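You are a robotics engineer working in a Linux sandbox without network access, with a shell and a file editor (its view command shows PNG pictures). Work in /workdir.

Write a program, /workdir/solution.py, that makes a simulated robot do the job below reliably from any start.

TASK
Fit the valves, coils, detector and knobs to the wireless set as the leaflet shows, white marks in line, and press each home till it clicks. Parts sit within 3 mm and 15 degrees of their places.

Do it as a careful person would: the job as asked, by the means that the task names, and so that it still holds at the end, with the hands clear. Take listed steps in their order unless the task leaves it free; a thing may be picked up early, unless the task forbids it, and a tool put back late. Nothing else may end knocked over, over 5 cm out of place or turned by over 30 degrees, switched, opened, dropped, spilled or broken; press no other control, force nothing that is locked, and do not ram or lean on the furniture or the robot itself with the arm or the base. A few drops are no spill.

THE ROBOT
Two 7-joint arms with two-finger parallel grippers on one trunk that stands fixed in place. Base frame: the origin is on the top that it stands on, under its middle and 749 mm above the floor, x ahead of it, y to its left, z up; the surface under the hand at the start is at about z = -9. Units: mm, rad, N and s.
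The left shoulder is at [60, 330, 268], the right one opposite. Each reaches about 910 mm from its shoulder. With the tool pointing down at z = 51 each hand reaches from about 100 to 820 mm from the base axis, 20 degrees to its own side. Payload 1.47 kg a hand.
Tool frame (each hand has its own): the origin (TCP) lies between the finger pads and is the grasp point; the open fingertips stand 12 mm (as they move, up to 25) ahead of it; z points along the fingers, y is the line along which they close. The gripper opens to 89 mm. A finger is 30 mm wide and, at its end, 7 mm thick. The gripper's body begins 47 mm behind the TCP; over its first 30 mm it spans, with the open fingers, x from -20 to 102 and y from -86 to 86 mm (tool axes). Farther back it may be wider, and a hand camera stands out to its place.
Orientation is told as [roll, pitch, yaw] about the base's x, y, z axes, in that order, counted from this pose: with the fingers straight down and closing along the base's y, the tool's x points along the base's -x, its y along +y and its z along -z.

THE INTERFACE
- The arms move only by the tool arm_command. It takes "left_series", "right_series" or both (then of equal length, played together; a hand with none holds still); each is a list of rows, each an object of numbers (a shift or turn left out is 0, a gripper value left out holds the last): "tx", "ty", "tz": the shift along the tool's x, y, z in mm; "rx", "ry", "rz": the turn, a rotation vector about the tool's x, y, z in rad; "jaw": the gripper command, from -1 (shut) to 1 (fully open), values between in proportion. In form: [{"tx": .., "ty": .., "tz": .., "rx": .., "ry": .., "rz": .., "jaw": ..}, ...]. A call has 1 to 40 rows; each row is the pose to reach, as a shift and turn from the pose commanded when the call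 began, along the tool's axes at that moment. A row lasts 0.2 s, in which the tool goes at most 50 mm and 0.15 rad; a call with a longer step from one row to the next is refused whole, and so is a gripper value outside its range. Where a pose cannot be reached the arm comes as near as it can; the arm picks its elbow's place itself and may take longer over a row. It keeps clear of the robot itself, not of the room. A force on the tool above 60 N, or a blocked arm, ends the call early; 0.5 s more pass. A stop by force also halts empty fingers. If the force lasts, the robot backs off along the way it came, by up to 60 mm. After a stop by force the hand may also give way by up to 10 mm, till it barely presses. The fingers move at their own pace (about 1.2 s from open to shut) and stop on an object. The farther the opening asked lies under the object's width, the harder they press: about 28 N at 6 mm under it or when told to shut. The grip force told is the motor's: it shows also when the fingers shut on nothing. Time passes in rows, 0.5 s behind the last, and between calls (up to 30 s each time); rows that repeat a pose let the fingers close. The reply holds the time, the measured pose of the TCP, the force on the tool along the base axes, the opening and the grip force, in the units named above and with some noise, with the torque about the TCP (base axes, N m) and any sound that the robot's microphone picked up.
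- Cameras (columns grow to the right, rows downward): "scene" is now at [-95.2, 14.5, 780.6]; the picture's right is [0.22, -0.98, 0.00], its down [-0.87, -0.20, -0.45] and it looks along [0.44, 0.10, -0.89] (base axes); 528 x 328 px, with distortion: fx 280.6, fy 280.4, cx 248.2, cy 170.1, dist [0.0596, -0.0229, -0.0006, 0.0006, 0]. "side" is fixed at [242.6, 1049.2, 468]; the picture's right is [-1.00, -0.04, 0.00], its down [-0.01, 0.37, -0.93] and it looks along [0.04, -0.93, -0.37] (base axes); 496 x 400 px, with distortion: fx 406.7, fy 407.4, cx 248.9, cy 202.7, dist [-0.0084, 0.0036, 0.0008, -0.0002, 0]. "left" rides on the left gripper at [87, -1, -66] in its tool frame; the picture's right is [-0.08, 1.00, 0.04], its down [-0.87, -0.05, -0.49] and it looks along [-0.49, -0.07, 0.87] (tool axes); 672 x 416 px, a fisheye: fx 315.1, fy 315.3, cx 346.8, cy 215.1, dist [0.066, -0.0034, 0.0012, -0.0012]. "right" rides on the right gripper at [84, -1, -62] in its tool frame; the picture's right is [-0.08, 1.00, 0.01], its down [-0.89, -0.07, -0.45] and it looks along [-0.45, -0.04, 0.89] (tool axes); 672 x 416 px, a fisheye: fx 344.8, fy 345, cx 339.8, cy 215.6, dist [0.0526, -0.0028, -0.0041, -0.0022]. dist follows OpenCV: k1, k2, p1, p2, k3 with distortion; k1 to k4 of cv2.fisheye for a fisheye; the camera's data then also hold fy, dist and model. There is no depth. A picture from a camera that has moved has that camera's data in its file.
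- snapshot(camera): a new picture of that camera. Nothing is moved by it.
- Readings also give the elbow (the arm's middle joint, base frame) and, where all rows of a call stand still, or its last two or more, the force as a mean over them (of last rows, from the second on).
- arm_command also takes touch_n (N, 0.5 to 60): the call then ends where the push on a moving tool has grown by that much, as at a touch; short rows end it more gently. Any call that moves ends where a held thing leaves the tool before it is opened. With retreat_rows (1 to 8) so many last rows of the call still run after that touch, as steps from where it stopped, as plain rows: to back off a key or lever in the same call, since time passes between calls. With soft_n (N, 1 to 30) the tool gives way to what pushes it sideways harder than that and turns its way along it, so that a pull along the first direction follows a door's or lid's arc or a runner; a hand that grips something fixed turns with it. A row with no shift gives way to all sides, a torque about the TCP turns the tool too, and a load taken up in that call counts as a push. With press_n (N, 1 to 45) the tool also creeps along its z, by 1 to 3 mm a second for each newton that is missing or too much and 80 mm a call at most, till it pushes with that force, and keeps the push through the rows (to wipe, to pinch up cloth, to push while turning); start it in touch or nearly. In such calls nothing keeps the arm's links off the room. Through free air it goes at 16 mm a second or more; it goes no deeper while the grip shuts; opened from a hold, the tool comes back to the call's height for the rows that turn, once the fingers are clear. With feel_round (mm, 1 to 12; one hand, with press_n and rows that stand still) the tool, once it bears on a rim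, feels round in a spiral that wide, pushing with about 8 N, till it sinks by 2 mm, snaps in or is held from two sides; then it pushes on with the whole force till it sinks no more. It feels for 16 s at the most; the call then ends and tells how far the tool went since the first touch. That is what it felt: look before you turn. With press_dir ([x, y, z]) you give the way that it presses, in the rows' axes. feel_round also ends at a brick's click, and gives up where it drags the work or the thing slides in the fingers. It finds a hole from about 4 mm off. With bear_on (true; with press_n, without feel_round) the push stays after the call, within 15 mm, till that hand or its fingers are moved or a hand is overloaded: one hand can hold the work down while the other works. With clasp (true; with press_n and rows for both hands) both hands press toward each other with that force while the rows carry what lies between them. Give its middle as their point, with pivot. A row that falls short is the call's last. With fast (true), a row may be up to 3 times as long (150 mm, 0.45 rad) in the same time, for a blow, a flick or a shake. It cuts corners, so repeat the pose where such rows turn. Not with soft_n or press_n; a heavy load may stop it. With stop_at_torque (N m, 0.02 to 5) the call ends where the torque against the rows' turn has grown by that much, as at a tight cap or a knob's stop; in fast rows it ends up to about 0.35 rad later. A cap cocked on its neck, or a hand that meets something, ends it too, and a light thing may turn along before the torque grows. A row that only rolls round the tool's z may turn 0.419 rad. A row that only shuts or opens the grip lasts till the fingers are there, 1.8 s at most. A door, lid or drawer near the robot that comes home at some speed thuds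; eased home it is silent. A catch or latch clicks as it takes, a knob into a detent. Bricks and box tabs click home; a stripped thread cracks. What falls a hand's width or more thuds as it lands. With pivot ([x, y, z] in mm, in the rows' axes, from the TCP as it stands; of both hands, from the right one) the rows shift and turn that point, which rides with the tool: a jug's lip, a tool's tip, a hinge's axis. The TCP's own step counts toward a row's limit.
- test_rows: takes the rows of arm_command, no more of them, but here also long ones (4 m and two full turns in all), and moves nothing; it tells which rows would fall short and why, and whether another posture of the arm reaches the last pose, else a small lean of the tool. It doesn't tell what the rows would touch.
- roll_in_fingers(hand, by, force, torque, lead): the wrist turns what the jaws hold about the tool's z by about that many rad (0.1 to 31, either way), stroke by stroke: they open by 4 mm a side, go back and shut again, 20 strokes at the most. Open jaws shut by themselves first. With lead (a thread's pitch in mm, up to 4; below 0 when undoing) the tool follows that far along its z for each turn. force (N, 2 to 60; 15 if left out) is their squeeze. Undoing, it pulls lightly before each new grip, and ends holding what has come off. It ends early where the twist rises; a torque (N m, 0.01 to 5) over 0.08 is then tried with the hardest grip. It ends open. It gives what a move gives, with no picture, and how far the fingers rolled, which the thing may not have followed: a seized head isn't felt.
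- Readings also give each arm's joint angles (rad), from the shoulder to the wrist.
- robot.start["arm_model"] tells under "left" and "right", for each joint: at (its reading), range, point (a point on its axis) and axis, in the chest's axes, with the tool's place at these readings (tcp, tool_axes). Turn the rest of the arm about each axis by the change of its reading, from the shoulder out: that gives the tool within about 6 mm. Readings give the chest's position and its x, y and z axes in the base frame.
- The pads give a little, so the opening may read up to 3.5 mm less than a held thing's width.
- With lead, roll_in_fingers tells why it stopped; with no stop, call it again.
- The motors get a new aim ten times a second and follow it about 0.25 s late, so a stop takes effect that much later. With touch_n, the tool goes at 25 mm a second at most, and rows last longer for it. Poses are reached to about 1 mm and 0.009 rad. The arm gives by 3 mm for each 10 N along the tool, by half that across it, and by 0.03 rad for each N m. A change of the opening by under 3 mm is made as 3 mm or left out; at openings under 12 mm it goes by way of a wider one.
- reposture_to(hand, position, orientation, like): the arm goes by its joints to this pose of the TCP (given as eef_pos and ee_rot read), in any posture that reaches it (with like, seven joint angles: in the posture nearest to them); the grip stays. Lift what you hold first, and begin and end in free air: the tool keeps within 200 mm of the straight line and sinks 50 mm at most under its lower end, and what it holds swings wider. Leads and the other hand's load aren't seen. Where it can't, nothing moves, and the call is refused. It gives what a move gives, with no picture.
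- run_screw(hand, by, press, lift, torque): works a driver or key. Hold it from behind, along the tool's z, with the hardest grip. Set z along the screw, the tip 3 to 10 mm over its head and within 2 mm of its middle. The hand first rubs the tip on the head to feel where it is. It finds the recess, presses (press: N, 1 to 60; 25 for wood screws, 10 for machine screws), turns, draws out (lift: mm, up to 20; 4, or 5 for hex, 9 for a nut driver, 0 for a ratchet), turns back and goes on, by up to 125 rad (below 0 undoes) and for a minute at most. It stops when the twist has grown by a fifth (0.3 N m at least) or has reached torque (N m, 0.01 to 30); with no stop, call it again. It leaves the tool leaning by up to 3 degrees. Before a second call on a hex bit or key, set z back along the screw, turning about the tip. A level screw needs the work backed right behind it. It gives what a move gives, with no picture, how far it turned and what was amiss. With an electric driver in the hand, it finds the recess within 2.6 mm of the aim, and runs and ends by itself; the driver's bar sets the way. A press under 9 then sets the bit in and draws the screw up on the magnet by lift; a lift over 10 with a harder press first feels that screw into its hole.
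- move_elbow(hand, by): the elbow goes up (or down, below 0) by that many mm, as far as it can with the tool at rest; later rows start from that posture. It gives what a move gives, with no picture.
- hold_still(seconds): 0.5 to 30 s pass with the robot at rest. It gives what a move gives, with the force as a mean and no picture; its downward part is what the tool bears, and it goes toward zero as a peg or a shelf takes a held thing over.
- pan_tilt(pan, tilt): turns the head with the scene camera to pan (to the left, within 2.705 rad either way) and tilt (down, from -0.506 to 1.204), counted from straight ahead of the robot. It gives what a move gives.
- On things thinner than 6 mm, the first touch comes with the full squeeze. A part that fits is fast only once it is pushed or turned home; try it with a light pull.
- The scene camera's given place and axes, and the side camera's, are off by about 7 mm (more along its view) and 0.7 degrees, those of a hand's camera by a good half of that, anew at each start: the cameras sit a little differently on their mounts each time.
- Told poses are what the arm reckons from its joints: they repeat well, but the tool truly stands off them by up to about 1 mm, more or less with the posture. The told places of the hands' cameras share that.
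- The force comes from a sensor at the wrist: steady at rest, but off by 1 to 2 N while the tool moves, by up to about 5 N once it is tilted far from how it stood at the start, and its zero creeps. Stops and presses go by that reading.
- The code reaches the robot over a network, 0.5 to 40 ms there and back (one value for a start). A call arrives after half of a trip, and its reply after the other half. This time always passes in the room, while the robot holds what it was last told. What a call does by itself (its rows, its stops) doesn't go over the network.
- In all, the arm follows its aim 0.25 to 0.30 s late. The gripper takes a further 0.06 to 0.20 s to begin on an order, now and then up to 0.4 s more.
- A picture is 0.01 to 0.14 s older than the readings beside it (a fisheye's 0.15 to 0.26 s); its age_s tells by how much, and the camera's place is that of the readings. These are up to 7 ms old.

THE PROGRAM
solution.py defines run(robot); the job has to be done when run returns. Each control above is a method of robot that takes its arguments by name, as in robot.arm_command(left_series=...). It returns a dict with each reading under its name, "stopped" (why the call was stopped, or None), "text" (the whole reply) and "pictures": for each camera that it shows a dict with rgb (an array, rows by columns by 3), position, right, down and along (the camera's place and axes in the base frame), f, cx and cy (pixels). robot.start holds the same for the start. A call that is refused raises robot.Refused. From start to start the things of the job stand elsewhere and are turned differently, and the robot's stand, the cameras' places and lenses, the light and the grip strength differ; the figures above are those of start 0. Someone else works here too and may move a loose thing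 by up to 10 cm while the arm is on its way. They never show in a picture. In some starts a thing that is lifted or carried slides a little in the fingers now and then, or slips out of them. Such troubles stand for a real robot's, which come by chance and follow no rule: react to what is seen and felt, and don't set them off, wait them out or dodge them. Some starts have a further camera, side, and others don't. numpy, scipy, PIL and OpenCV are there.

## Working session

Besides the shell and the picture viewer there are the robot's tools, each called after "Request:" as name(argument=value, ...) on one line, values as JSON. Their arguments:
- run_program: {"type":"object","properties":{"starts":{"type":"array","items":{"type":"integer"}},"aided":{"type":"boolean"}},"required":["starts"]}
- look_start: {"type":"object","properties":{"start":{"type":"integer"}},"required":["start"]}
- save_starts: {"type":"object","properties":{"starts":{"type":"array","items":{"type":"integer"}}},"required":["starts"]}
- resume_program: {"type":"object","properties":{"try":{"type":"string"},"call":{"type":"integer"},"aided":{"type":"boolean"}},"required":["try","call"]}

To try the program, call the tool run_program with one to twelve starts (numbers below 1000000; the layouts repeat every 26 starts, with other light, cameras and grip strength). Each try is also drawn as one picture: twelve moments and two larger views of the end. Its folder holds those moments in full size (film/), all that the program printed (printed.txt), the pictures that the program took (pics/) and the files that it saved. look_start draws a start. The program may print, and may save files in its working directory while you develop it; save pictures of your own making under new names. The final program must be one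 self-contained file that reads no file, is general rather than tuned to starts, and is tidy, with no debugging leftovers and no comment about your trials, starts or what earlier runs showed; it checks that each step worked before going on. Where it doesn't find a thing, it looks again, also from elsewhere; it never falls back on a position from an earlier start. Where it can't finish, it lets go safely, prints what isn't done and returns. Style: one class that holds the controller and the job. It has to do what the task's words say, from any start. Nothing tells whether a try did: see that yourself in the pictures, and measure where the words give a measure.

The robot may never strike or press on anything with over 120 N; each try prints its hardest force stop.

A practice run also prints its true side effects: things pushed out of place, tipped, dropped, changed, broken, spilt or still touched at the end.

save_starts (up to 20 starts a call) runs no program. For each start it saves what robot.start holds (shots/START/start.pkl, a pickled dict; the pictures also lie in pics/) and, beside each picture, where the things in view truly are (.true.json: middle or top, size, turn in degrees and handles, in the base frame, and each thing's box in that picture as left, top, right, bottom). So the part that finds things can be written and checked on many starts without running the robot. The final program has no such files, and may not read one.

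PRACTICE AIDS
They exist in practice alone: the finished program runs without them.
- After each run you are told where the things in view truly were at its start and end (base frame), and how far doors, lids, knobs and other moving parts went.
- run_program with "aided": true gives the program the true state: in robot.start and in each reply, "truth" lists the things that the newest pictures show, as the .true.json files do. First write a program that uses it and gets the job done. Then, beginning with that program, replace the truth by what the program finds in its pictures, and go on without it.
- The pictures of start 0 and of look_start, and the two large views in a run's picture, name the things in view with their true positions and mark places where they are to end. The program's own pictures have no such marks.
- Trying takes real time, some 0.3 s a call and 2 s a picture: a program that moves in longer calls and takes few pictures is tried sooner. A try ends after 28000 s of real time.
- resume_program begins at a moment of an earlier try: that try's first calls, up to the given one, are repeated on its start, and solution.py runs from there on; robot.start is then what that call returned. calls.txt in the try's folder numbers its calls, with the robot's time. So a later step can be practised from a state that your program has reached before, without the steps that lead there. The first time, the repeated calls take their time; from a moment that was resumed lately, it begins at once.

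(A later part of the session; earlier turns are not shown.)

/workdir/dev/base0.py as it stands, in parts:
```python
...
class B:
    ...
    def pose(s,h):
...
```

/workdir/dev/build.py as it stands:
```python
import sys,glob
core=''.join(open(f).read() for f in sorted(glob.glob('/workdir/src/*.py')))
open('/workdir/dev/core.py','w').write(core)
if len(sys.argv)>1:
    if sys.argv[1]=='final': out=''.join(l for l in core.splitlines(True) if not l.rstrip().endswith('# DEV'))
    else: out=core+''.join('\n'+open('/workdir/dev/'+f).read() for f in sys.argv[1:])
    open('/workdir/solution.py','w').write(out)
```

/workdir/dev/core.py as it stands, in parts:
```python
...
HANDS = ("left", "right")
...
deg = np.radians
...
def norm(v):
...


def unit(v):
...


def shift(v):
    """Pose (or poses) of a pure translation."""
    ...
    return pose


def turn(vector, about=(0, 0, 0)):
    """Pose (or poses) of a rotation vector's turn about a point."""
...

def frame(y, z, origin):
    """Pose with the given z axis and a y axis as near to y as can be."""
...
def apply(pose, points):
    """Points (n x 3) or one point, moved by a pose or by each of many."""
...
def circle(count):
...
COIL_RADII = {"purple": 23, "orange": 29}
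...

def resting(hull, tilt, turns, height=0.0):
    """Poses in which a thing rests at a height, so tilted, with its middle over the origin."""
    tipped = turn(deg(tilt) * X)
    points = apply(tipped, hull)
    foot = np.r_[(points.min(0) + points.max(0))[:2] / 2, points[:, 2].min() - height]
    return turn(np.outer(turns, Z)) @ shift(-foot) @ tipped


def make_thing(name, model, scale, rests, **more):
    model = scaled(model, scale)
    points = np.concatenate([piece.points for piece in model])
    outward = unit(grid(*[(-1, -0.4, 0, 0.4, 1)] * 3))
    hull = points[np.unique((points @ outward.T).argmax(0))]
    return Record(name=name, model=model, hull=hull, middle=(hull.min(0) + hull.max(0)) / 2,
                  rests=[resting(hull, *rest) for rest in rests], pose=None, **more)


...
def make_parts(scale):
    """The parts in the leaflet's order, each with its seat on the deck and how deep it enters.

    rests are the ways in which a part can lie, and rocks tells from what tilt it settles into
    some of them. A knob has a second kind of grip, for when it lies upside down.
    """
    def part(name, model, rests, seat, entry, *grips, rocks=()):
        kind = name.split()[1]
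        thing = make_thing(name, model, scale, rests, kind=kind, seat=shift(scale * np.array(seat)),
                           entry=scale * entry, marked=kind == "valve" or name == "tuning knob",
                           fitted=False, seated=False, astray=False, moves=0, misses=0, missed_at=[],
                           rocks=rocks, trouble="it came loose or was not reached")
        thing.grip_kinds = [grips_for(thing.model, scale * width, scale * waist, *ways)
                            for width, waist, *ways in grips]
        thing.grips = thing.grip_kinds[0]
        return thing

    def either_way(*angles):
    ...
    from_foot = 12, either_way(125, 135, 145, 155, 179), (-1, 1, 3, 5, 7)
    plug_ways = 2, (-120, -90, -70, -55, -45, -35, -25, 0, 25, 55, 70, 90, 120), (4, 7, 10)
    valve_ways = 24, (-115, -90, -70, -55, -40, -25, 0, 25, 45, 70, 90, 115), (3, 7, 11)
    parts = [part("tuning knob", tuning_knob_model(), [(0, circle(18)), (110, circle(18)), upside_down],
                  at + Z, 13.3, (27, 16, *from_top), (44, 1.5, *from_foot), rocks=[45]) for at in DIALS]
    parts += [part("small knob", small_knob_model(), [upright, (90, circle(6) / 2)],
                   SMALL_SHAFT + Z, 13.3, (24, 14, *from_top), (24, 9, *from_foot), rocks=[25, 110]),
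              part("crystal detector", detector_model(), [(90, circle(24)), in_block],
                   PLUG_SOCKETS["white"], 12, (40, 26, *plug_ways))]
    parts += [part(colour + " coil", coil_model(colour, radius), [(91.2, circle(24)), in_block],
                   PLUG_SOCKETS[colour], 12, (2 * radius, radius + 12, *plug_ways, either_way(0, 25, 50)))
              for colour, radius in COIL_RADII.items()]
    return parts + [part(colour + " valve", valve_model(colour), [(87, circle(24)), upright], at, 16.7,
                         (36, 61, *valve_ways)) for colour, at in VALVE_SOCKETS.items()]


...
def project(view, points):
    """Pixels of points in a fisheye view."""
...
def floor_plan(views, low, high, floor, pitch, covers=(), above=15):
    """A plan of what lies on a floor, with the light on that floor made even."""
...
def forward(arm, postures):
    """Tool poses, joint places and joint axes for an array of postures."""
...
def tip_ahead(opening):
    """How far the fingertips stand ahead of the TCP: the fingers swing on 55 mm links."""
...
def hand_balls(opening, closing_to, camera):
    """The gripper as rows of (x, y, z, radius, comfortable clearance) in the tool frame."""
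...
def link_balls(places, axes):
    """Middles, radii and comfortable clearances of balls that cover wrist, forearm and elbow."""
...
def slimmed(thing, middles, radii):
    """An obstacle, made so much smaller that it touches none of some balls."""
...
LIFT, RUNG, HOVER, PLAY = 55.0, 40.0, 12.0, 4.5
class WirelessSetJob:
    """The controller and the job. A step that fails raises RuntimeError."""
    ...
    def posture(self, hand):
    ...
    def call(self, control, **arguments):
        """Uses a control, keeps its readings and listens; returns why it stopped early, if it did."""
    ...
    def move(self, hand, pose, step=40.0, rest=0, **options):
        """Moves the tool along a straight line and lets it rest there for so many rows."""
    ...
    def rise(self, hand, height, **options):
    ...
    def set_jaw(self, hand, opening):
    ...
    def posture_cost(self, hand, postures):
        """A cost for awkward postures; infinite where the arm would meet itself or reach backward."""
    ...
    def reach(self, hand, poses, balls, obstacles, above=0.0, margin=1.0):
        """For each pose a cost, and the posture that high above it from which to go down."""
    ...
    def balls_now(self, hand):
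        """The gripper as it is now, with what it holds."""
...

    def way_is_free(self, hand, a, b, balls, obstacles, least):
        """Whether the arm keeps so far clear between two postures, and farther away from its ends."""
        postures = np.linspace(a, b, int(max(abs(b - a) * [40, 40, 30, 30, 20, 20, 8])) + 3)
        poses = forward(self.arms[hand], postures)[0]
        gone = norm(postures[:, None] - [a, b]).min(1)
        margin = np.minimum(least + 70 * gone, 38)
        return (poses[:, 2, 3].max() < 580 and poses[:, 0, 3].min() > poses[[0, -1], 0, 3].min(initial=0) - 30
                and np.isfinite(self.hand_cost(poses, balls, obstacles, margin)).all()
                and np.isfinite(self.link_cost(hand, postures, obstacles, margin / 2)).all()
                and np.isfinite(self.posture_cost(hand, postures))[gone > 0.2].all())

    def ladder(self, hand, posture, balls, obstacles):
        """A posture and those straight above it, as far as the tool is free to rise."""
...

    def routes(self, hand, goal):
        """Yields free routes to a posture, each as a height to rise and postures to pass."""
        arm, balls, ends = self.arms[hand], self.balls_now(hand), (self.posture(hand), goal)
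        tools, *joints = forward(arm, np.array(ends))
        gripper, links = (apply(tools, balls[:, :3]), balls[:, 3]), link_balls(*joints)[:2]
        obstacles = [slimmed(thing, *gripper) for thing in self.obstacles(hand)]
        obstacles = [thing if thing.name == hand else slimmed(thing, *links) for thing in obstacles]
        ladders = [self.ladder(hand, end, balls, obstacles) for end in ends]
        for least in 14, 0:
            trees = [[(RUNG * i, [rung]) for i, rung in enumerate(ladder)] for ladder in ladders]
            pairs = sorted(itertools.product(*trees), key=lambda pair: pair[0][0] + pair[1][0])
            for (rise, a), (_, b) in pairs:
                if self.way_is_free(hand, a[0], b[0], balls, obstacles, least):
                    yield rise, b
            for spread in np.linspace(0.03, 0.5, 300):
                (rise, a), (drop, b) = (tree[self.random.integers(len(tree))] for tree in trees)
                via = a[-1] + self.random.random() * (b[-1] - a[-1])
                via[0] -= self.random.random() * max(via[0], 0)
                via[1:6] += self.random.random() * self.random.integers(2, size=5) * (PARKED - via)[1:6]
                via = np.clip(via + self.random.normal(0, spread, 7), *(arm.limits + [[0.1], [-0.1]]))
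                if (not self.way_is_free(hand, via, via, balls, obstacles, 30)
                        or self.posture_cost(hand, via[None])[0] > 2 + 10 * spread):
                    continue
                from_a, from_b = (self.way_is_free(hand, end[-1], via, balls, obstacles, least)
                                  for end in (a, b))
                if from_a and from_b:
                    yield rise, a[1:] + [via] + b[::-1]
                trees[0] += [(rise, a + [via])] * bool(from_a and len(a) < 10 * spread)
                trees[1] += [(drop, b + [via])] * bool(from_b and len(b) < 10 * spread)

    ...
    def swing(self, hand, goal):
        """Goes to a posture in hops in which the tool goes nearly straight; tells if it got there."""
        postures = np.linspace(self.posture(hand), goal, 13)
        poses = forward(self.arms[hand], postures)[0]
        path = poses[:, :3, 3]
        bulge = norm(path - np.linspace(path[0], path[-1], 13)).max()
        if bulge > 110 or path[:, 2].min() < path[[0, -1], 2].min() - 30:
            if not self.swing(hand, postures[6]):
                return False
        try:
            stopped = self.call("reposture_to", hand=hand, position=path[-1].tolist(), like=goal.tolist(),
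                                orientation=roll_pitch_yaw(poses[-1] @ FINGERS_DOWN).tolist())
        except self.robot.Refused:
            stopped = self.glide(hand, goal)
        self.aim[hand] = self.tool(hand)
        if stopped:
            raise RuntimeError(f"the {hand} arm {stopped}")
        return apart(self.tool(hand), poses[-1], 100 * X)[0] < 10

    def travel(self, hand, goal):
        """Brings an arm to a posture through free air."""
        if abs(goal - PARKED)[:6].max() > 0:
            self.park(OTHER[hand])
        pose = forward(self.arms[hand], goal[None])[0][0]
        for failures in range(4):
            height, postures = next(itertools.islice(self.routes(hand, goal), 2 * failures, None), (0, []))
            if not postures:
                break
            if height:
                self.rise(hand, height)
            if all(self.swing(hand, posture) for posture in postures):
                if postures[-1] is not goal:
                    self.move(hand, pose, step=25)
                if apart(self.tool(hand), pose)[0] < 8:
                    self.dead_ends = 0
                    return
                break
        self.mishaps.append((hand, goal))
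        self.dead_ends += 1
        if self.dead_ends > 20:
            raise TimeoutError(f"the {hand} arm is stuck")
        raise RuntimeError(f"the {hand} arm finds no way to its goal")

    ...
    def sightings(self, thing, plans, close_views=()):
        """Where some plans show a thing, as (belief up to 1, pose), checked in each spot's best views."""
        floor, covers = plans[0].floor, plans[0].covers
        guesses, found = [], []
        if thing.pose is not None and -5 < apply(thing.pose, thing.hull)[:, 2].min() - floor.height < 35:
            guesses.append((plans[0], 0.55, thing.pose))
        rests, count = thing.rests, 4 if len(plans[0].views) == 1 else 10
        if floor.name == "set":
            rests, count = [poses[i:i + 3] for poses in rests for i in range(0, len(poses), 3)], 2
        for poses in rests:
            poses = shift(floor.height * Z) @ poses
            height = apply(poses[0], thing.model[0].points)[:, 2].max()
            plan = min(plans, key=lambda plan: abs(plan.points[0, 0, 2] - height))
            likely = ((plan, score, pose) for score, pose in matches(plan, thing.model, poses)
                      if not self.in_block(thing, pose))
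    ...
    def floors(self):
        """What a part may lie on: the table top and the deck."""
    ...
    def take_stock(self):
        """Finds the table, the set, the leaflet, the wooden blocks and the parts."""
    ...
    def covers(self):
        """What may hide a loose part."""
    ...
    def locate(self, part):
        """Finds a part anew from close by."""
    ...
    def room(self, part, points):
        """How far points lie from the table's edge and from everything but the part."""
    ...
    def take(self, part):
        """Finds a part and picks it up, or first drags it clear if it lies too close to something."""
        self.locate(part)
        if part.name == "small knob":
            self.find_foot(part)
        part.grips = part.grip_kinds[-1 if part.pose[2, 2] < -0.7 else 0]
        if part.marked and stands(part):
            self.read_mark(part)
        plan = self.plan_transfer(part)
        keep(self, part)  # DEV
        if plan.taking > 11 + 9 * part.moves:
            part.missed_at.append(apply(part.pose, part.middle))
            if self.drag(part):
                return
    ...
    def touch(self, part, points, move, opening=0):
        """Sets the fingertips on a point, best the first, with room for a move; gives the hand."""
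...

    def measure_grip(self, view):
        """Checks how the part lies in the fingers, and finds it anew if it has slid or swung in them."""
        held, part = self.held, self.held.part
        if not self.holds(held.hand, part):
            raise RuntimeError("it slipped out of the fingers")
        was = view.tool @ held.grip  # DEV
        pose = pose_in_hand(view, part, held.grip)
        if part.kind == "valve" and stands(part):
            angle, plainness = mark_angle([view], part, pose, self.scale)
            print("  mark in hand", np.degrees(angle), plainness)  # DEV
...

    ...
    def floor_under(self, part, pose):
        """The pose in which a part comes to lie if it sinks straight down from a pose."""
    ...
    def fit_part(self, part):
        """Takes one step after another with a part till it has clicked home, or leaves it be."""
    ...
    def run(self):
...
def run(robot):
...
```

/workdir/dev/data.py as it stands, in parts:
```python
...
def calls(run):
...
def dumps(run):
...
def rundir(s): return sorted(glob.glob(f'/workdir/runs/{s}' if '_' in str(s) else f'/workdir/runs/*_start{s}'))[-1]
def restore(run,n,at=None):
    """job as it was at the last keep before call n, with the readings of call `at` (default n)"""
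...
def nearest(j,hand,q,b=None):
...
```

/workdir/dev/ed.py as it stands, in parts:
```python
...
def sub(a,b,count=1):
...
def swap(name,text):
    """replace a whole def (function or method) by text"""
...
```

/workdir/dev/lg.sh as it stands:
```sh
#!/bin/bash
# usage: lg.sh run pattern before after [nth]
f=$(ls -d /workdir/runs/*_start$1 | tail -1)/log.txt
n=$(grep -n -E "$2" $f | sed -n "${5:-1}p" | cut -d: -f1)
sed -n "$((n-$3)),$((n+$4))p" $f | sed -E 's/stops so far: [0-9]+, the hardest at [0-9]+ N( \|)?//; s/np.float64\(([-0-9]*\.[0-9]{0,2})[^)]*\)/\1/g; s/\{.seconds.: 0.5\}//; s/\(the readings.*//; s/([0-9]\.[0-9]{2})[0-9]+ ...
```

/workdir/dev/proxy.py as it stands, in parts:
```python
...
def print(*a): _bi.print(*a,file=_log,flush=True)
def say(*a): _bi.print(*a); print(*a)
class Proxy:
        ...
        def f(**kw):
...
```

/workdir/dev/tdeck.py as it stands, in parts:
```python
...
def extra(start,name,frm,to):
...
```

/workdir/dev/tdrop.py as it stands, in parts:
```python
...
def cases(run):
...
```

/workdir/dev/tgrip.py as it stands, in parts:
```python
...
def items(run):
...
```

```bash
cd /workdir/dev; grep -n -A14 "^def slimmed\|^def crowding" ../src/*.py | cut -d- -f3- ; python3 - <<'E'
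from ed import *
sub('''    def way_is_free(self, hand, a, b, balls, obstacles, least):
        """Whether the arm keeps so far clear between two postures, and farther away from its ends."""''','''    def way_is_free(self, hand, a, b, balls, obstacles, least, most=38):
        """Whether the arm keeps clear between two postures: by least at the ends, by most in between."""''')
sub("np.minimum(least + 70 * gone, 38)","np.minimum(least + 70 * gone, most)")
sub('''    def routes(self, hand, goal):
        """Yields free routes to a posture, each as a height to rise and postures to pass."""
        arm, balls, ends = self.arms[hand], self.balls_now(hand), (self.posture(hand), goal)
        tools, *joints = forward(arm, np.array(ends))
        gripper, links = (apply(tools, balls[:, :3]), balls[:, 3]), link_balls(*joints)[:2]
        obstacles = [slimmed(thing, *gripper) for thing in self.obstacles(hand)]
        obstacles = [thing if thing.name == hand else slimmed(thing, *links) for thing in obstacles]
        ladders = [self.ladder(hand, end, balls, obstacles) for end in ends]
''','''    def surroundings(self, hand, goal):
        """The gripper and the obstacles for a trip, cut back so that both its ends are free."""
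        balls = self.balls_now(hand)
        tools, *joints = forward(self.arms[hand], np.array([self.posture(hand), goal]))
        gripper, links = (apply(tools, balls[:, :3]), balls[:, 3]), link_balls(*joints)[:2]
        obstacles = [slimmed(thing, *gripper) for thing in self.obstacles(hand)]
        return balls, [thing if thing.name == hand else slimmed(thing, *links) for thing in obstacles]

    def routes(self, hand, goal):
        """Yields free routes to a posture, each as a height to rise and postures to pass."""
        arm, (balls, obstacles) = self.arms[hand], self.surroundings(hand, goal)
        ladders = [self.ladder(hand, end, balls, obstacles) for end in (self.posture(hand), goal)]
''')
sub('''                return False
        try:
            stopped = self.call("reposture_to"''','''                return False
        if not self.way_is_free(hand, self.posture(hand), goal, *self.surroundings(hand, goal), -8, 15):
            say("REPLAN", hand)  # DEV
            return False
        try:
            stopped = self.call("reposture_to"''')
sub('''        """Goes to a posture in hops in which the tool goes nearly straight; tells if it got there."""''','''        """Goes to a posture in hops in which the tool goes nearly straight; tells if it got there.

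        Each hop is checked anew, since the arm may have picked another elbow place than was planned.
        """''')
sub("for failures in range(4):","for failures in range(5):")
E
python3 build.py; cat > tmp.py <<'E'
from data import *
def one(run):
    r_=run.split('/')[-1]; K=[d for d in dumps(run) if d[0]=='keep']; j,p=restore(r_,K[0][1]); o=[]; n=0; t0=time.process_time(); tt=0
    for i,(nm,kw,r) in enumerate(calls(run)):
        if nm=='reposture_to' and i>K[0][1]:
            k=[d for d in K if d[1]<=i][-1]; s=dict(k[3]); P=s.pop('parts'); j.__dict__.update(s); j.reading=prev
            for p,q in zip(j.parts,P): p.__dict__.update(q)
            j.parts[k[2]].pose=None; h=kw['hand']; g=np.array(kw['like']); n+=1; t0=time.process_time()
            if not j.way_is_free(h,j.posture(h),g,*j.surroundings(h,g),-8,15):
                Q=np.linspace(j.posture(h),g,15); o.append((r_[-3:],i,min(nearest(j,h,q)[0] for q in Q),np.isfinite(j.posture_cost(h,Q)).all(),forward(j.arms[h],Q)[0][:,2,3].max().round()))
            tt+=time.process_time()-t0
        if isinstance(r,dict) and 'left_eef_pos' in r: prev=r
    return o,n,tt
R=Pool(2).map(one,sorted(glob.glob('/workdir/runs/02[78]_*')))
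print(sum(r[1] for r in R),sum(r[2] for r in R))
for r in R:
    for l in r[0]: print(*l)
E
OMP_NUM_THREADS=1 python3 tmp.py
```

```text
../src/c_arm.py:136:def slimmed(thing, middles, radii):
    """An obstacle, made so much smaller that it touches none of some balls."""
    room = (distance_to(thing.faces, middles) - radii).min()
    return Record(**{**vars(thing), "faces": thing.faces + (0, 0, 0, max(2 - room, 0))})


../src/c_arm.py:142:def crowding(middles, radii, comfort, obstacles, margin):
    """A cost for how near each row of balls comes to the obstacles; infinite within margin."""
    slack = np.full(middles.shape[:2], np.inf)
    reach = (radii + comfort + np.max(margin))[:, None]
    low, high = middles - reach, middles + reach
    row_low, row_high = low.min(1), high.max(1)
    for thing in obstacles:
        rows = np.flatnonzero(((row_low < thing.high) & (row_high > thing.low)).all(1))
        row, ball = np.nonzero(((low[rows] < thing.high) & (high[rows] > thing.low)).all(2))
        near = rows[row], ball
        slack[near] = np.minimum(slack[near], distance_to(thing.faces, middles[near]) - radii[ball])
    cost = (np.clip(1 - slack / comfort, 0, 1) ** 2).max(1)
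    return np.where(slack.min(1) < margin, np.inf, 4 * cost)


2884 37.07663955199998
423 289 (64, 'leaflet', -57) True 627.0
439 624 (-44, 'leaflet', -24) True 390.0
```

```bash
cd /workdir/dev; python3 - <<'E'
from ed import *
sub('''        """
        postures = np.linspace(self.posture(hand), goal, 13)''','''        """
        def free():
            return self.way_is_free(hand, self.posture(hand), goal, *self.surroundings(hand, goal), -8, 15)

        postures = np.linspace(self.posture(hand), goal, 13)''')
sub("            if not self.swing(hand, postures[6]):","            if not (free() and self.swing(hand, postures[6])):")
sub("        if not self.way_is_free(hand, self.posture(hand), goal, *self.surroundings(hand, goal), -8, 15):","        if not free():")
E
python3 build.py; cat > tmp.py <<'E'
from data import *
import tdrop,tdeck
ims=[]
for run in sorted(glob.glob('/workdir/runs/016_*'))+[tdeck.extra(431,'crystal detector','TROUBLE crystal','LOST')]:
    for r,n,k,was,V,t in tdrop.cases(run):
        if k in(3,4,5): print(r[-3:],k,t['tilt'],t['foot_top_z'],end=' | ')
        if k==3 and r[-3:]=='431':
          for v in V[:2]:
            u=project(v,np.array(t['centre'])).astype(int); im=np.clip(v.rgb*1.1,0,255).astype(np.uint8)[...,::-1]
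            im=cv2.copyMakeBorder(im,100,100,100,100,cv2.BORDER_CONSTANT)[u[1]+30:u[1]+170,u[0]+30:u[0]+170]; ims.append(cv2.resize(im,(210,210),interpolation=cv2.INTER_CUBIC))
cv2.imwrite('../v/a.png',np.hstack(ims))
E
OMP_NUM_THREADS=1 python3 tmp.py
```

```text
157 3 90 [-4.0, 15.0] | 157 4 124 [-10.0, 56.0] | 157 5 91 [-5.0, 15.0] | 158 3 90 [62.0, 79.0] | 158 4 85 [67.0, 90.0] | 158 5 0 [64.0, 143.0] | 161 3 90 [69.0, 89.0] | 161 4 91 [-4.0, 17.0] | 161 5 91 [-4.0, 17.0] | 165 3 105 [58.0, 113.0] | 165 5 91 [-1.0, 17.0] | 170 3 90 [-3.0, 15.0] | 170 4 80 [-12.0, 47.0] | 170 5 91 [77.0, 96.0] | 171 3 90 [-1.0, 17.0] | 171 4 91 [18.0, 37.0] | 171 5 91 [-2.0, 17.0] | 176 3 90 [62.0, 80.0] | 176 4 89 [-6.0, 23.0] | 176 5 85 [68.0, 94.0] | 178 3 86 [71.0, 128.0] | 178 5 91 [-7.0, 14.0] | 431 3 180 [-1.0, 43.0] | 431 3 180 [-1.0, 43.0] | 431 3 180 [-1.0, 43.0] | 
```

View /workdir/v/a.png

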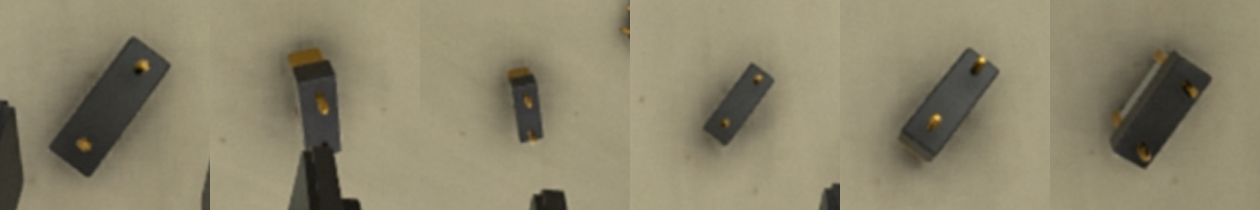

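```bash
cd /workdir/dev; python3 - <<'E'
from ed import *
sub('''def resting(hull, tilt, turns, height=0.0):''','''def resting(hull, tilt, turns, height=0.0, axis=X):''')
sub("tipped = turn(deg(tilt) * X)","tipped = turn(deg(tilt) * axis)")
sub("def make_thing(name, model, scale, rests, **more):","def make_thing(name, model, scale, rests, edgewise=(), **more):")
sub('''                  rests=[resting(hull, *rest) for rest in rests], pose=None, **more)''','''                  rests=[resting(hull, *rest) for rest in rests], pose=None, astray=False,
                  edgewise=[resting(hull, tilt, circle(18), axis=Y) for tilt in edgewise], **more)''')
sub('''    some of them. A knob has a second kind of grip, for when it lies upside down.
''','''    some of them; edgewise are the tilts at which a fallen plug may stay on a narrow side.
    A knob has a second kind of grip, for when it lies upside down.
''')
sub("*grips, rocks=()):","*grips, rocks=(), edgewise=()):")
sub('''make_thing(name, model, scale, rests, kind=kind, seat=shift(scale * np.array(seat)),
                           entry=scale * entry, marked=kind == "valve" or name == "tuning knob",
                           fitted=False, seated=False, astray=False, moves=0, misses=0, missed_at=[],
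                           rocks=rocks, trouble''','''make_thing(name, model, scale, rests, edgewise, kind=kind, seat=shift(scale * np.array(seat)),
                           entry=scale * entry, marked=kind == "valve" or name == "tuning knob",
                           fitted=False, seated=False, moves=0, misses=0, missed_at=[],
                           rocks=rocks, trouble''')
sub('''12, (40, 26, *plug_ways))]''','''12, (40, 26, *plug_ways), edgewise=[100, 180])]''')
sub('''(2 * radius, radius + 12, *plug_ways, either_way(0, 25, 50)))
              for colour, radius in COIL_RADII.items()]''','''(2 * radius, radius + 12, *plug_ways, either_way(0, 25, 50)),
                   edgewise=[76]) for colour, radius in COIL_RADII.items()]''')
sub("rests, count = thing.rests, 4 if","rests, count = thing.rests + thing.astray * thing.edgewise, 4 if")
sub('''        self.locate(part)
        if part.name == "small knob":''','''        self.locate(part)
        if part.edgewise and abs(part.pose[2, 1]) < 0.4 and part.pose[2, 2] < 0.5 and self.lay_flat(part):
            return
        if part.name == "small knob":''')
sub('''    def measure_grip(self, view):''','''    def lay_flat(self, part):
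        """Nudges a plug that has landed on a narrow side over on to a broad one; tells if it could."""
        middle = apply(part.pose, part.middle)
        aim = np.r_[middle[:2], apply(part.pose, part.hull)[:, 2].max() - 9]
        ways = unit(np.outer((-1, 1), part.pose[:3, 1] * (1, 1, 0)))
        for way in ways[np.argsort(-self.room(part, middle + 45 * ways))]:
            hand = self.touch(part, [aim - 30 * way], np.zeros(3))
            if hand:
                say("lay flat", part.name, part.pose[2, :3].round(2))  # DEV
                self.move(hand, shift(35 * way) @ self.aim[hand], step=3, touch_n=4)
                self.rise(hand, LIFT)
                part.pose, part.astray = shift(30 * way) @ part.pose, True
                return True
        return False

    def measure_grip(self, view):''')
E
python3 build.py; cat > tmp.py <<'E'
from data import *
import tdrop
def one(run):
    o=[]
    for r,n,k,was,V,t in tdrop.cases(run):
        if k not in (3,4,5): continue
        j,p=restore(r,n); j.furniture=[f for f in j.furniture if f.name!='fallen']; near=np.array(t['centre']); p.pose=None; p.astray=True; t0=time.process_time()
        floor=list(j.floors())[int(near[2]>55)]; j.sightings(p,[floor_plan(V[:1],near-170,near+170,floor,2.5,j.covers())],V[:2])
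        R=sorted(getattr(p,'dbg2',[]),key=lambda x:-x[0]*x[1]); dist=lambda P:norm(apply(P,p.middle)-t['centre']); tilt=lambda P:np.degrees(np.arccos(P[2,2].clip(-1,1)))
        o.append((k,f"{r[-3:]}/{k} t{t['tilt']} h{np.ptp(t['foot_top_z']):.0f} {floor.name} "+' | '.join(f'{s:.2f}*{h:.2f} d{dist(P):.0f} t{tilt(P):.0f} y{abs(P[2,1]):.1f}' for s,h,P in R[:2])+f' {time.process_time()-t0:.0f}s'))
    return o
for k,l in sorted(sum(Pool(2).map(one,sorted(glob.glob('/workdir/runs/016_*'))+[rundir('028_start431'),rundir('027_start417')]),[])): print(l)
E
OMP_NUM_THREADS=1 python3 tmp.py
```

```text
157/3 t90 h19 table 0.76*0.80 d1 t90 y1.0 | 0.66*0.43 d18 t89 y0.5 5s
158/3 t90 h17 set 0.77*0.53 d3 t90 y1.0 | 0.77*0.36 d24 t0 y0.0 17s
161/3 t90 h20 set 0.82*0.55 d2 t90 y1.0 | 0.66*0.53 d2 t90 y1.0 17s
165/3 t105 h55 set 0.71*0.76 d1 t104 y0.0 | 0.76*0.36 d105 t100 y0.0 16s
170/3 t90 h18 table 0.69*0.76 d2 t90 y1.0 | 0.65*0.37 d29 t12 y0.2 6s
171/3 t90 h18 table 0.78*0.76 d0 t90 y1.0 | 0.60*0.42 d19 t106 y0.3 6s
176/3 t90 h18 set 0.74*0.59 d0 t90 y1.0 | 0.84*0.29 d33 t0 y0.0 16s
178/3 t86 h57 set 0.66*0.73 d1 t88 y0.0 | 0.68*0.37 d21 t91 y0.1 16s
417/3 t101 h28 set 0.56*0.77 d0 t102 y1.0 | 0.56*0.30 d122 t80 y1.0 18s
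417/3 t101 h28 set 0.60*0.80 d1 t102 y1.0 | 0.61*0.31 d136 t100 y0.3 16s
417/3 t101 h28 set 0.62*0.58 d2 t90 y1.0 | 0.63*0.44 d161 t82 y0.2 17s
431/3 t180 h44 table 0.73*0.92 d1 t180 y0.0 | 0.63*0.39 d6 t69 y0.9 7s
431/3 t180 h44 table 0.80*0.90 d0 t180 y0.0 | 0.64*0.45 d5 t106 y0.9 6s
431/3 t180 h44 table 0.87*0.87 d0 t180 y0.0 | 0.76*0.40 d4 t106 y1.0 7s
157/4 t124 h66 table 0.67*0.34 d24 t0 y0.0 | 0.73*0.27 d10 t76 y0.0 2s
158/4 t85 h23 set 0.60*0.73 d1 t84 y1.0 | 0.63*0.52 d9 t85 y1.0 15s
161/4 t91 h21 table  0s
170/4 t80 h59 table 0.79*0.81 d3 t76 y0.0 | 0.74*0.57 d62 t20 y0.0 3s
171/4 t91 h19 table  0s
176/4 t89 h29 table 0.52*0.82 d2 t90 y1.0 | 0.67*0.30 d9 t76 y0.0 4s
157/5 t91 h20 table 0.91*0.84 d1 t91 y1.0 | 0.76*0.26 d21 t76 y0.0 6s
158/5 t0 h79 set 0.86*0.82 d3 t2 y0.0 | 0.84*0.62 d12 t65 y0.0 15s
161/5 t91 h21 table 0.69*0.89 d0 t91 y1.0 | 0.73*0.28 d19 t76 y0.0 5s
165/5 t91 h18 table 0.73*0.53 d23 t91 y1.0 | 0.69*0.27 d52 t0 y0.0 5s
170/5 t91 h19 set 0.85*0.59 d4 t90 y1.0 | 0.87*0.56 d19 t94 y1.0 15s
171/5 t91 h19 table 0.86*0.96 d1 t91 y1.0 | 0.60*0.28 d197 t78 y0.5 5s
176/5 t85 h26 set 0.77*0.70 d1 t86 y1.0 | 0.80*0.61 d13 t86 y1.0 16s
178/5 t91 h21 table 0.87*0.91 d1 t91 y1.0 | 0.76*0.33 d20 t76 y0.0 5s
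```

```bash
cd /workdir/dev; cat > x_res.py <<'E'
def run(robot):
    global _P
    _P=Proxy(robot); j=WirelessSetJob(_P)
    try:
        j.take_stock()
        for p in j.parts[:3]: p.fitted=True; p.pose=j.deck@p.seat
        p=j.parts[3]; p.astray=True; p.pose=shift((540,386,j.table))@p.rests[0][0]
        j.fit_part(p); say('fitted',p.fitted)
    except Exception: say(_tb.format_exc()[-900:])
E
python3 build.py proxy.py x_res.py; sed -n '266,269p' ../runs/028_start431/calls.txt | cut -c1-100
```

```text
266 406.9 s arm_command
267 408.3 s arm_command
268 409.6 s reposture_to
269 410.6 s hold_still
```

Request:
resume_program(try="028_start431", call=267, aided=true)

```text
start 431: the program ran to its end; ended at 1242 s after 422 calls; force stops 0; side effects: none; picture: runs/029_start431/film.png
truly, at the start (base frame, mm): wireless set middle [331.0, 19.0, 40.0], turned -84.0 degrees; green valve middle [157.0, -102.0, 16.0], turned 80.0 degrees; red valve middle [485.0, -9.0, 16.0], turned -21.0 degrees; blue valve middle [260.0, -255.0, 15.0], turned 42.0 degrees; yellow valve middle [169.0, -278.0, 15.0], turned -156.0 degrees; orange coil middle [293.0, 455.0, 7.0], turned 86.0 degrees; purple coil middle [452.0, 460.0, 7.0], turned -145.0 degrees; crystal detector middle [171.0, -10.0, 8.0], turned -100.0 degrees; tuning knob middle [70.0, 70.0, 11.0], turned 122.0 degrees; small knob middle [452.0, 307.0, 11.0], turned 143.0 degrees; tuning knob middle [96.0, 218.0, 11.0], turned 151.0 degrees; coil block middle [337.0, 292.0, 9.0], turned -92.0 degrees; valve block middle [385.0, -262.0, 5.0], turned 95.0 degrees; leaflet middle [646.0, 35.0, 138.0], turned -81.0 degrees
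truly, at the end (base frame, mm): 
lay flat crystal detector [ 0. -0. -1.]
lay flat crystal detector [ 0.  0. -1.]
lay flat crystal detector [ 0.  0. -1.]
lay flat crystal detector [ 0.  0. -1.]
lay flat crystal detector [ 0.  0. -1.]
lay flat crystal detector [ 0. -0. -1.]
lay flat crystal detector [ 0.  0. -1.]
lay flat crystal detector [ 0.  0. -1.]
lay flat crystal detector [-0.  0. -1.]
lay flat crystal detector [ 0.  0. -1.]
lay flat crystal detector [-0. -0. -1.]
lay flat crystal detector [ 0. -0. -1.]
lay flat crystal detector [-0. -0. -1.]
lay flat crystal detector [ 0.  0. -1.]
lay flat crystal detector [ 0. -0. -1.]
lay flat crystal detector [ 0. -0. -1.]
lay flat crystal detector [ 0. -0. -1.]
lay flat crystal detector [ 0. -0. -1.]
lay flat crystal detector [ 0. -0. -1.]
lay flat crystal detector [ 0.  0. -1.]
lay flat crystal detector [-0. -0. -1.]
lay flat crystal detector [-0.  0. -1.]
lay flat crystal detector [ 0.  0. -1.]
lay flat crystal detector [ 0. -0. -1.]
fitted False
```

```bash
cd /workdir/dev; W=170 ./lg.sh 431 "lay flat" 8 3 1; W=170 ./lg.sh 431 "lay flat" 5 3 2; cat > tmp.py <<'E'
from data import *
last=None
for i,(nm,kw,r) in enumerate(calls(rundir('029_start431'))):
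    if isinstance(r,dict):
        for t in r.get('truth') or []:
            if t['name']=='crystal detector' and t!=last: print(i,t['centre'],t['yaw'],end='; '); last=t
E
python3 tmp.py
```

```text
spot purple coil [(0.66, 1, -0.02), (0.44, 1, -0.02), (0.03, 31, -0.02)]
spot crystal detector [(0.68, 48, -1.0), (0.24, 48, -0.45), (0.01, 8, -0.0)]
located OFF [-0.28 -0.37  0.04] yaw 0.7 tilt 180
  #90 lay_flat/touch/set_jaw l t561.5 p[574.2, 398.7, 132.7] F[0.4, 0.3, -0.1] w0.0 g22.9   cpu 8.5
  #91 travel/<genexpr>/swing l t563.6 p[540.5, 441.1, 113.5] F[0.4, 0.5, -0.3] w0.0 g23.0  
  #92 touch/move/follow l t565.2 p[541.6, 441.4, 88.5] F[0.5, 0.5, -0.1] w0.0 g22.4 {'touch_n': 4} 
  #93 touch/move/follow l t568.0 p[541.3, 441.2, 61.6] F[0.5, 0.4, -0.4] w0.0 g22.5 {'touch_n': 3} 
  #94 touch/move/follow l t570.1 p[541.9, 441.1, 50.6] F[0.5, 0.4, -0.1] w0.0 g22.9 {'touch_n': 3} 
lay flat crystal detector [ 0. -0. -1.]
  #95 lay_flat/move/follow l t573.1 p[570.1, 420.7, 50.4] F[0.5, 0.4, -0.1] w0.0 g22.7 {'touch_n': 4} 
  #96 rise/move/follow l t574.0 p[570.5, 420.5, 105.5] F[0.7, 0.5, 0.1] w0.0 g22.3  
  #97 travel/<genexpr>/swing l t575.9 p[624.0, 438.5, 143.0] F[0.3, 0.7, 0.1] w0.0 g22.5  
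  #103 lay_flat/touch/set_jaw l t588.0 p[624.7, 418.7, 146.6] F[0.4, 0.6, 0.0] w0.0 g22.8   cpu 6.8
  #104 travel/<genexpr>/swing l t591.0 p[564.3, 423.2, 113.7] F[0.5, 0.7, -0.1] w0.0 g22.9  
  #105 touch/move/follow l t592.5 p[565.5, 423.0, 88.9] F[0.4, 0.4, 0.1] w0.0 g22.8 {'touch_n': 4} 
  #106 touch/move/follow l t595.3 p[565.7, 422.7, 61.2] F[0.4, 0.4, 0.0] w0.0 g22.3 {'touch_n': 3} 
  #107 touch/move/follow l t597.5 p[565.6, 423.1, 51.0] F[0.3, 0.5, -0.2] w0.0 g22.2 {'touch_n': 3} 
lay flat crystal detector [ 0.  0. -1.]
  #108 lay_flat/move/follow l t600.4 p[595.7, 405.3, 51.0] F[0.4, 0.7, -0.1] w0.0 g22.8 {'touch_n': 4} 
  #109 rise/move/follow l t601.4 p[595.7, 405.7, 105.7] F[0.3, 0.7, -0.1] w0.0 g22.8  
  #110 travel/<genexpr>/swing l t603.0 p[637.3, 446.0, 138.2] F[0.4, 0.4, -0.2] w0.0 g22.7  
0 [566.0, 424.0, 21.0] -126.0; 95 [591.0, 408.0, 21.0] -120.0; 108 [617.0, 393.0, 21.0] -120.0; 123 [597.0, 407.0, 21.0] -143.0; 135 [612.0, 392.0, 21.0] -120.0; 148 [586.0, 407.0, 21.0] -116.0; 162 [606.0, 400.0, 21.0] -93.0; 176 [626.0, 399.0, 21.0] -90.0; 190 [596.0, 400.0, 21.0] -95.0; 205 [616.0, 400.0, 21.0] -90.0; 219 [588.0, 400.0, 21.0] -90.0; 232 [616.0, 400.0, 21.0] -90.0; 247 [586.0, 398.0, 21.0] -79.0; 260 [619.0, 405.0, 21.0] -79.0; 274 [591.0, 397.0, 21.0] -63.0; 287 [613.0, 411.0, 21.0] -71.0; 288 [613.0, 412.0, 21.0] -72.0; 301 [587.0, 405.0, 21.0] -86.0; 317 [618.0, 406.0, 21.0] -90.0; 334 [597.0, 406.0, 21.0] -90.0; 349 [626.0, 405.0, 21.0] -106.0; 363 [600.0, 415.0, 21.0] -124.0; 392 [599.0, 418.0, 21.0] -144.0; 393 [599.0, 418.0, 21.0] -145.0; 407 [610.0, 401.0, 21.0] -150.0; 421 [595.0, 431.0, 21.0] -158.0; 
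```

```bash
cd /workdir/dev; python3 - <<'E'
from ed import *
sub("[:, 2].max() - 9]","[:, 2].max() - 13]")
sub('''                self.move(hand, shift(35 * way) @ self.aim[hand], step=3, touch_n=4)
''','''                for stroke in 24 * way, 22 * way + 18 * Z:
                    self.move(hand, shift(stroke) @ self.aim[hand], step=3, touch_n=4)
''')
sub('''        """Nudges a plug that has landed on a narrow side over on to a broad one; tells if it could."""''','''        """Tips a plug that has landed on a narrow side over with a rising stroke; tells if it could."""''')
E
sed -i 's/j.fit_part(p); say/[j.next_step(p) for _ in range(6) if not p.fitted]; say/' x_res.py; python3 build.py proxy.py x_res.py
```

```text
(no output)
```

Request:
resume_program(try="028_start431", call=267, aided=true)

```text
start 431: the program ran to its end; ended at 715 s after 168 calls; force stops 0; side effects: none; picture: runs/030_start431/film.png
truly, at the start (base frame, mm): wireless set middle [331.0, 19.0, 40.0], turned -84.0 degrees; green valve middle [157.0, -102.0, 16.0], turned 80.0 degrees; red valve middle [485.0, -9.0, 16.0], turned -21.0 degrees; blue valve middle [260.0, -255.0, 15.0], turned 42.0 degrees; yellow valve middle [169.0, -278.0, 15.0], turned -156.0 degrees; orange coil middle [293.0, 455.0, 7.0], turned 86.0 degrees; purple coil middle [452.0, 460.0, 7.0], turned -145.0 degrees; crystal detector middle [171.0, -10.0, 8.0], turned -100.0 degrees; tuning knob middle [70.0, 70.0, 11.0], turned 122.0 degrees; small knob middle [452.0, 307.0, 11.0], turned 143.0 degrees; tuning knob middle [96.0, 218.0, 11.0], turned 151.0 degrees; coil block middle [337.0, 292.0, 9.0], turned -92.0 degrees; valve block middle [385.0, -262.0, 5.0], turned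 95.0 degrees; leaflet middle [646.0, 35.0, 138.0], turned -81.0 degrees
truly, at the end (base frame, mm): wireless set middle [331.0, 19.0, 40.0], turned -84.0 degrees; green valve middle [157.0, -102.0, 16.0], turned 80.0 degrees; red valve middle [485.0, -9.0, 16.0], turned -21.0 degrees; blue valve middle [260.0, -255.0, 15.0], turned 42.0 degrees; yellow valve middle [169.0, -278.0, 15.0], turned -156.0 degrees; orange coil middle [293.0, 455.0, 7.0], turned 86.0 degrees; purple coil middle [452.0, 460.0, 7.0], turned -145.0 degrees; crystal detector middle [612.0, 397.0, 21.0], turned -121.0 degrees; tuning knob middle [308.0, -113.0, 78.0], turned -90.0 degrees; small knob middle [302.0, -56.0, 78.0], turned 57.0 degrees; tuning knob middle [295.0, 1.0, 78.0], turned -84.0 degrees; coil block middle [337.0, 292.0, 9.0], turned -92.0 degrees; leaflet middle [646.0, 35.0, 138.0], turned -81.0 degrees
lay flat crystal detector [ 0. -0. -1.]
lay flat crystal detector [ 0. -0. -1.]
lay flat crystal detector [ 0. -0. -1.]
lay flat crystal detector [ 0. -0. -1.]
lay flat crystal detector [-0.  0. -1.]
lay flat crystal detector [ 0.  0. -1.]
fitted False
```

```bash
cd /workdir/dev; grep -n -A8 "^def frame\|^def turn\|^def tip_ahead" ../src/*.py | cut -d- -f3- | head -40; python3 - <<'E'
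from ed import *
swap('.lay_flat','''    def lay_flat(self, part):
        """Takes a plug that has landed on a narrow side by its base and tips it over; tells if it could."""
        base, options = apply(part.pose, 7 * Z), []
        foot = np.r_[base[:2], apply(part.pose, part.hull)[:, 2].min()]
        ways = unit(np.outer((-1, 1), part.pose[:3, 1] * (1, 1, 0)))
        for hand, closing, way in itertools.product(HANDS, ways, ways):
            tool = frame(closing, -Z, base + (tip_ahead(18) - 4) * Z)
            tipping = turn(deg(45) * np.cross(Z, way), foot + 20 * way)
            balls, others = hand_balls(36, 18, self.mount[hand]), self.obstacles(hand, part)
            cost, postures = self.reach(hand, np.array([tool, tipping @ tool]), balls, others, LIFT)
            options.append((cost.sum(), hand, postures[0], tool, tipping))
        cost, hand, posture, tool, tipping = min(options, key=lambda option: option[0])
        if np.isinf(cost):
            return False
        say("lay flat", part.name, part.pose[2, :3].round(2), cost)  # DEV
        self.set_jaw(hand, 36)
        self.travel(hand, posture)
        self.move(hand, tool, step=8, touch_n=4)
        self.set_jaw(hand, 12)
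        self.move(hand, tipping @ self.aim[hand], step=4, touch_n=10)
        self.set_jaw(hand, 36)
        self.move(hand, self.aim[hand] @ shift(-30 * Z), step=5)
        self.rise(hand, LIFT)
        part.pose, part.astray = self.floor_under(part, tipping @ part.pose), True
        return True
''')
E
python3 build.py proxy.py x_res.py
```

```text
../src/a_geometry.py:43:def turn(vector, about=(0, 0, 0)):
    """Pose (or poses) of a rotation vector's turn about a point."""
    rotation = Rotation.from_rotvec(vector).as_matrix()
    pose = shift(about - rotation @ about)
    pose[..., :3, :3] = rotation
    return pose


../src/a_geometry.py:51:def frame(y, z, origin):
    """Pose with the given z axis and a y axis as near to y as can be."""
    z = unit(z)
    x = unit(np.cross(y, z))
    pose = shift(np.broadcast_to(origin, x.shape))
    pose[..., :3, :3] = np.stack(np.broadcast_arrays(x, np.cross(z, x), z), -1)
    return pose



../src/c_arm.py:73:def tip_ahead(opening):
    """How far the fingertips stand ahead of the TCP: the fingers swing on 55 mm links."""
    return np.sqrt(55.0 ** 2 - (opening / 2 - 9.0) ** 2) - 30.0


def hand_balls(opening, closing_to, camera):
    """The gripper as rows of (x, y, z, radius, comfortable clearance) in the tool frame."""
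    half, tip, knuckle = opening / 2, tip_ahead(closing_to), tip_ahead(opening)
    balls = []
```

Request:
resume_program(try="028_start431", call=267, aided=true)

```text
start 431: the program ran to its end; ended at 740 s after 178 calls; force stops 0; side effects: none; picture: runs/031_start431/film.png
truly, at the start (base frame, mm): wireless set middle [331.0, 19.0, 40.0], turned -84.0 degrees; green valve middle [157.0, -102.0, 16.0], turned 80.0 degrees; red valve middle [485.0, -9.0, 16.0], turned -21.0 degrees; blue valve middle [260.0, -255.0, 15.0], turned 42.0 degrees; yellow valve middle [169.0, -278.0, 15.0], turned -156.0 degrees; orange coil middle [293.0, 455.0, 7.0], turned 86.0 degrees; purple coil middle [452.0, 460.0, 7.0], turned -145.0 degrees; crystal detector middle [171.0, -10.0, 8.0], turned -100.0 degrees; tuning knob middle [70.0, 70.0, 11.0], turned 122.0 degrees; small knob middle [452.0, 307.0, 11.0], turned 143.0 degrees; tuning knob middle [96.0, 218.0, 11.0], turned 151.0 degrees; coil block middle [337.0, 292.0, 9.0], turned -92.0 degrees; valve block middle [385.0, -262.0, 5.0], turned 95.0 degrees; leaflet middle [646.0, 35.0, 138.0], turned -81.0 degrees
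truly, at the end (base frame, mm): 
lay flat crystal detector [ 0. -0. -1.] 2.74410658258451
lay flat crystal detector [ 0. -0. -1.] 2.74724768126619
lay flat crystal detector [-0.  0. -1.] 0.2606843568760895
lay flat crystal detector [ 0. -0. -1.] 0.8676891144199665
lay flat crystal detector [-0.  0. -1.] 2.8946497500367867
lay flat crystal detector [ 0.  0. -1.] 0.7212235315176375
fitted False
```

```bash
cd /workdir/dev; W=190 ./lg.sh 431 "lay flat" 1 10 1; W=190 ./lg.sh 431 "lay flat" 1 10 3; cat > tmp.py <<'E'
from data import *
last=None
for i,(nm,kw,r) in enumerate(calls(rundir('031_start431'))):
    if isinstance(r,dict):
        for t in r.get('truth') or []:
            if t['name']=='crystal detector' and t!=last and i<135: print(i,t['centre'],t['yaw'],t['tilt'],t['foot_top_z']); last=t
E
python3 tmp.py
```

```text
located OFF [-0.15 -0.19 -0.26] yaw 0.3 tilt 180
lay flat crystal detector [ 0. -0. -1.] 2.74
  #90 take/lay_flat/set_jaw l t556.8 p[574.8, 398.8, 132.4] F[0.4, 0.3, -0.2] w35.6 g0.1   cpu 9.3
  #91 travel/<genexpr>/swing l t561.6 p[564.8, 423.6, 140.0] F[0.5, 0.4, 0.1] w35.6 g0.1  
  #92 travel/move/follow l t562.7 p[566.7, 424.3, 100.1] F[0.4, 0.4, 0.0] w35.6 g0.0  
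  #93 lay_flat/move/follow l t565.5 p[566.2, 423.8, 45.1] F[0.3, 0.5, -0.1] w35.6 g0.0 {'touch_n': 4} 
  #94 take/lay_flat/set_jaw l t567.6 p[566.3, 423.8, 45.1] F[0.4, 0.3, 0.2] w18.0 g23.7  
  #95 lay_flat/move/follow l t570.1 p[535.6, 446.6, 46.0] F[0.5, 0.6, -0.1] w18.0 g23.6 {'touch_n': 10} 
  #96 take/lay_flat/set_jaw l t571.7 p[535.5, 446.9, 45.7] F[0.5, 0.2, 0.0] w36.0 g0.1  
  #97 lay_flat/move/follow l t573.6 p[517.9, 459.1, 66.8] F[0.4, 0.4, -0.3] w36.0 g0.0  
  #98 rise/move/follow l t574.6 p[517.3, 459.0, 121.7] F[0.4, 0.3, -0.1] w36.0 g0.2  
  #99 rise/move/follow l t575.5 p[517.4, 459.0, 162.3] F[0.4, 0.4, 0.0] w36.0 g0.0  
located OFF [ 1.47 -2.47 -9.26] yaw 3.5 tilt 134
lay flat crystal detector [-0.  0. -1.] 0.26
  #125 take/lay_flat/set_jaw l t626.0 p[521.4, 459.6, 148.3] F[0.4, 0.5, 0.0] w36.0 g0.0   cpu 9.2
  #126 travel/<genexpr>/swing l t630.1 p[537.8, 442.7, 100.3] F[0.6, 0.5, 0.0] w36.0 g0.0  
  #127 lay_flat/move/follow l t632.9 p[538.9, 442.8, 45.3] F[0.5, 0.6, -0.2] w36.0 g0.0 {'touch_n': 4} 
  #128 take/lay_flat/set_jaw l t635.0 p[538.6, 442.9, 45.1] F[0.5, 0.3, 0.1] w18.0 g23.2  
  #129 lay_flat/move/follow l t637.6 p[505.1, 462.2, 45.3] F[0.3, 0.3, 0.2] w18.0 g23.5 {'touch_n': 10} 
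  #130 take/lay_flat/set_jaw l t638.9 p[505.3, 462.6, 45.4] F[0.3, 0.3, 0.1] w36.0 g0.0  
  #131 lay_flat/move/follow l t640.7 p[487.3, 473.6, 67.3] F[0.4, 0.1, -0.1] w36.0 g0.1  
  #132 rise/move/follow l t642.5 p[488.3, 473.7, 122.6] F[0.2, 0.2, -0.1] w36.0 g0.0  
  #133 travel/<genexpr>/swing l t644.3 p[467.1, 478.6, 136.4] F[0.5, 0.2, -0.2] w36.0 g0.2  
  #134 spot/look_at/look l t645.3 p[467.1, 478.8, 136.5] F[0.5, 0.3, 0.0] w36.0 g0.0  
0 [566.0, 424.0, 21.0] -126.0 180 [-1.0, 43.0]
94 [566.0, 423.0, 21.0] -126.0 180 [-1.0, 43.0]
95 [549.0, 436.0, 29.0] -126.0 135 [7.0, 51.0]
96 [555.0, 433.0, 21.0] -125.0 180 [-1.0, 43.0]
111 [554.0, 433.0, 21.0] -125.0 180 [-1.0, 44.0]
112 [537.0, 445.0, 30.0] -125.0 134 [7.0, 52.0]
128 [539.0, 442.0, 21.0] -122.0 180 [-1.0, 43.0]
129 [520.0, 453.0, 28.0] -121.0 135 [6.0, 50.0]
130 [526.0, 450.0, 21.0] -121.0 180 [-1.0, 43.0]
```

```bash
cd /workdir/dev; python3 - <<'E'
from ed import *
swap('.lay_flat','''    def lay_flat(self, part):
        """Takes a plug that has landed on a narrow side by its base and tips it over; tells if it could."""
        base, width, options = apply(part.pose, 7 * Z), 18 * self.scale, []
        foot = np.r_[base[:2], apply(part.pose, part.hull)[:, 2].min()]
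        ways = unit(np.outer((-1, 1), part.pose[:3, 1] * (1, 1, 0)))
        for hand, closing, way in itertools.product(HANDS, ways, ways):
            tool = frame(closing, -Z, base + (tip_ahead(width) - 4) * Z)
            tipping = turn(deg(48) * np.cross(Z, way), foot + 20 * way)
            cost, postures = self.reach(hand, np.array([tool, shift(-7 * Z) @ tipping @ tool]),
                                        hand_balls(width + 2 * PLAY, width, self.mount[hand]),
                                        self.obstacles(hand, part), LIFT, margin=-1)
            options.append((cost.sum(), hand, postures[0], tool, tipping))
        cost, hand, posture, tool, tipping = min(options, key=lambda option: option[0])
        if np.isinf(cost):
            return False
        say("lay flat", part.name, part.pose[2, :3].round(2), cost)  # DEV
        self.set_jaw(hand, width + 2 * PLAY)
        self.travel(hand, posture)
        self.move(hand, tool, step=8, touch_n=4)
        self.set_jaw(hand, width - 5)
        self.move(hand, tipping @ self.aim[hand], step=4, touch_n=10)
        self.move(hand, shift(-12 * Z) @ self.aim[hand], step=1, touch_n=3)
        self.set_jaw(hand, width + 2 * PLAY)
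        self.move(hand, self.aim[hand] @ shift(-30 * Z), step=5)
        self.rise(hand, LIFT)
        part.pose, part.astray = self.floor_under(part, tipping @ part.pose), True
        return True
''')
E
python3 build.py proxy.py x_res.py
```

```text
(no output)
```

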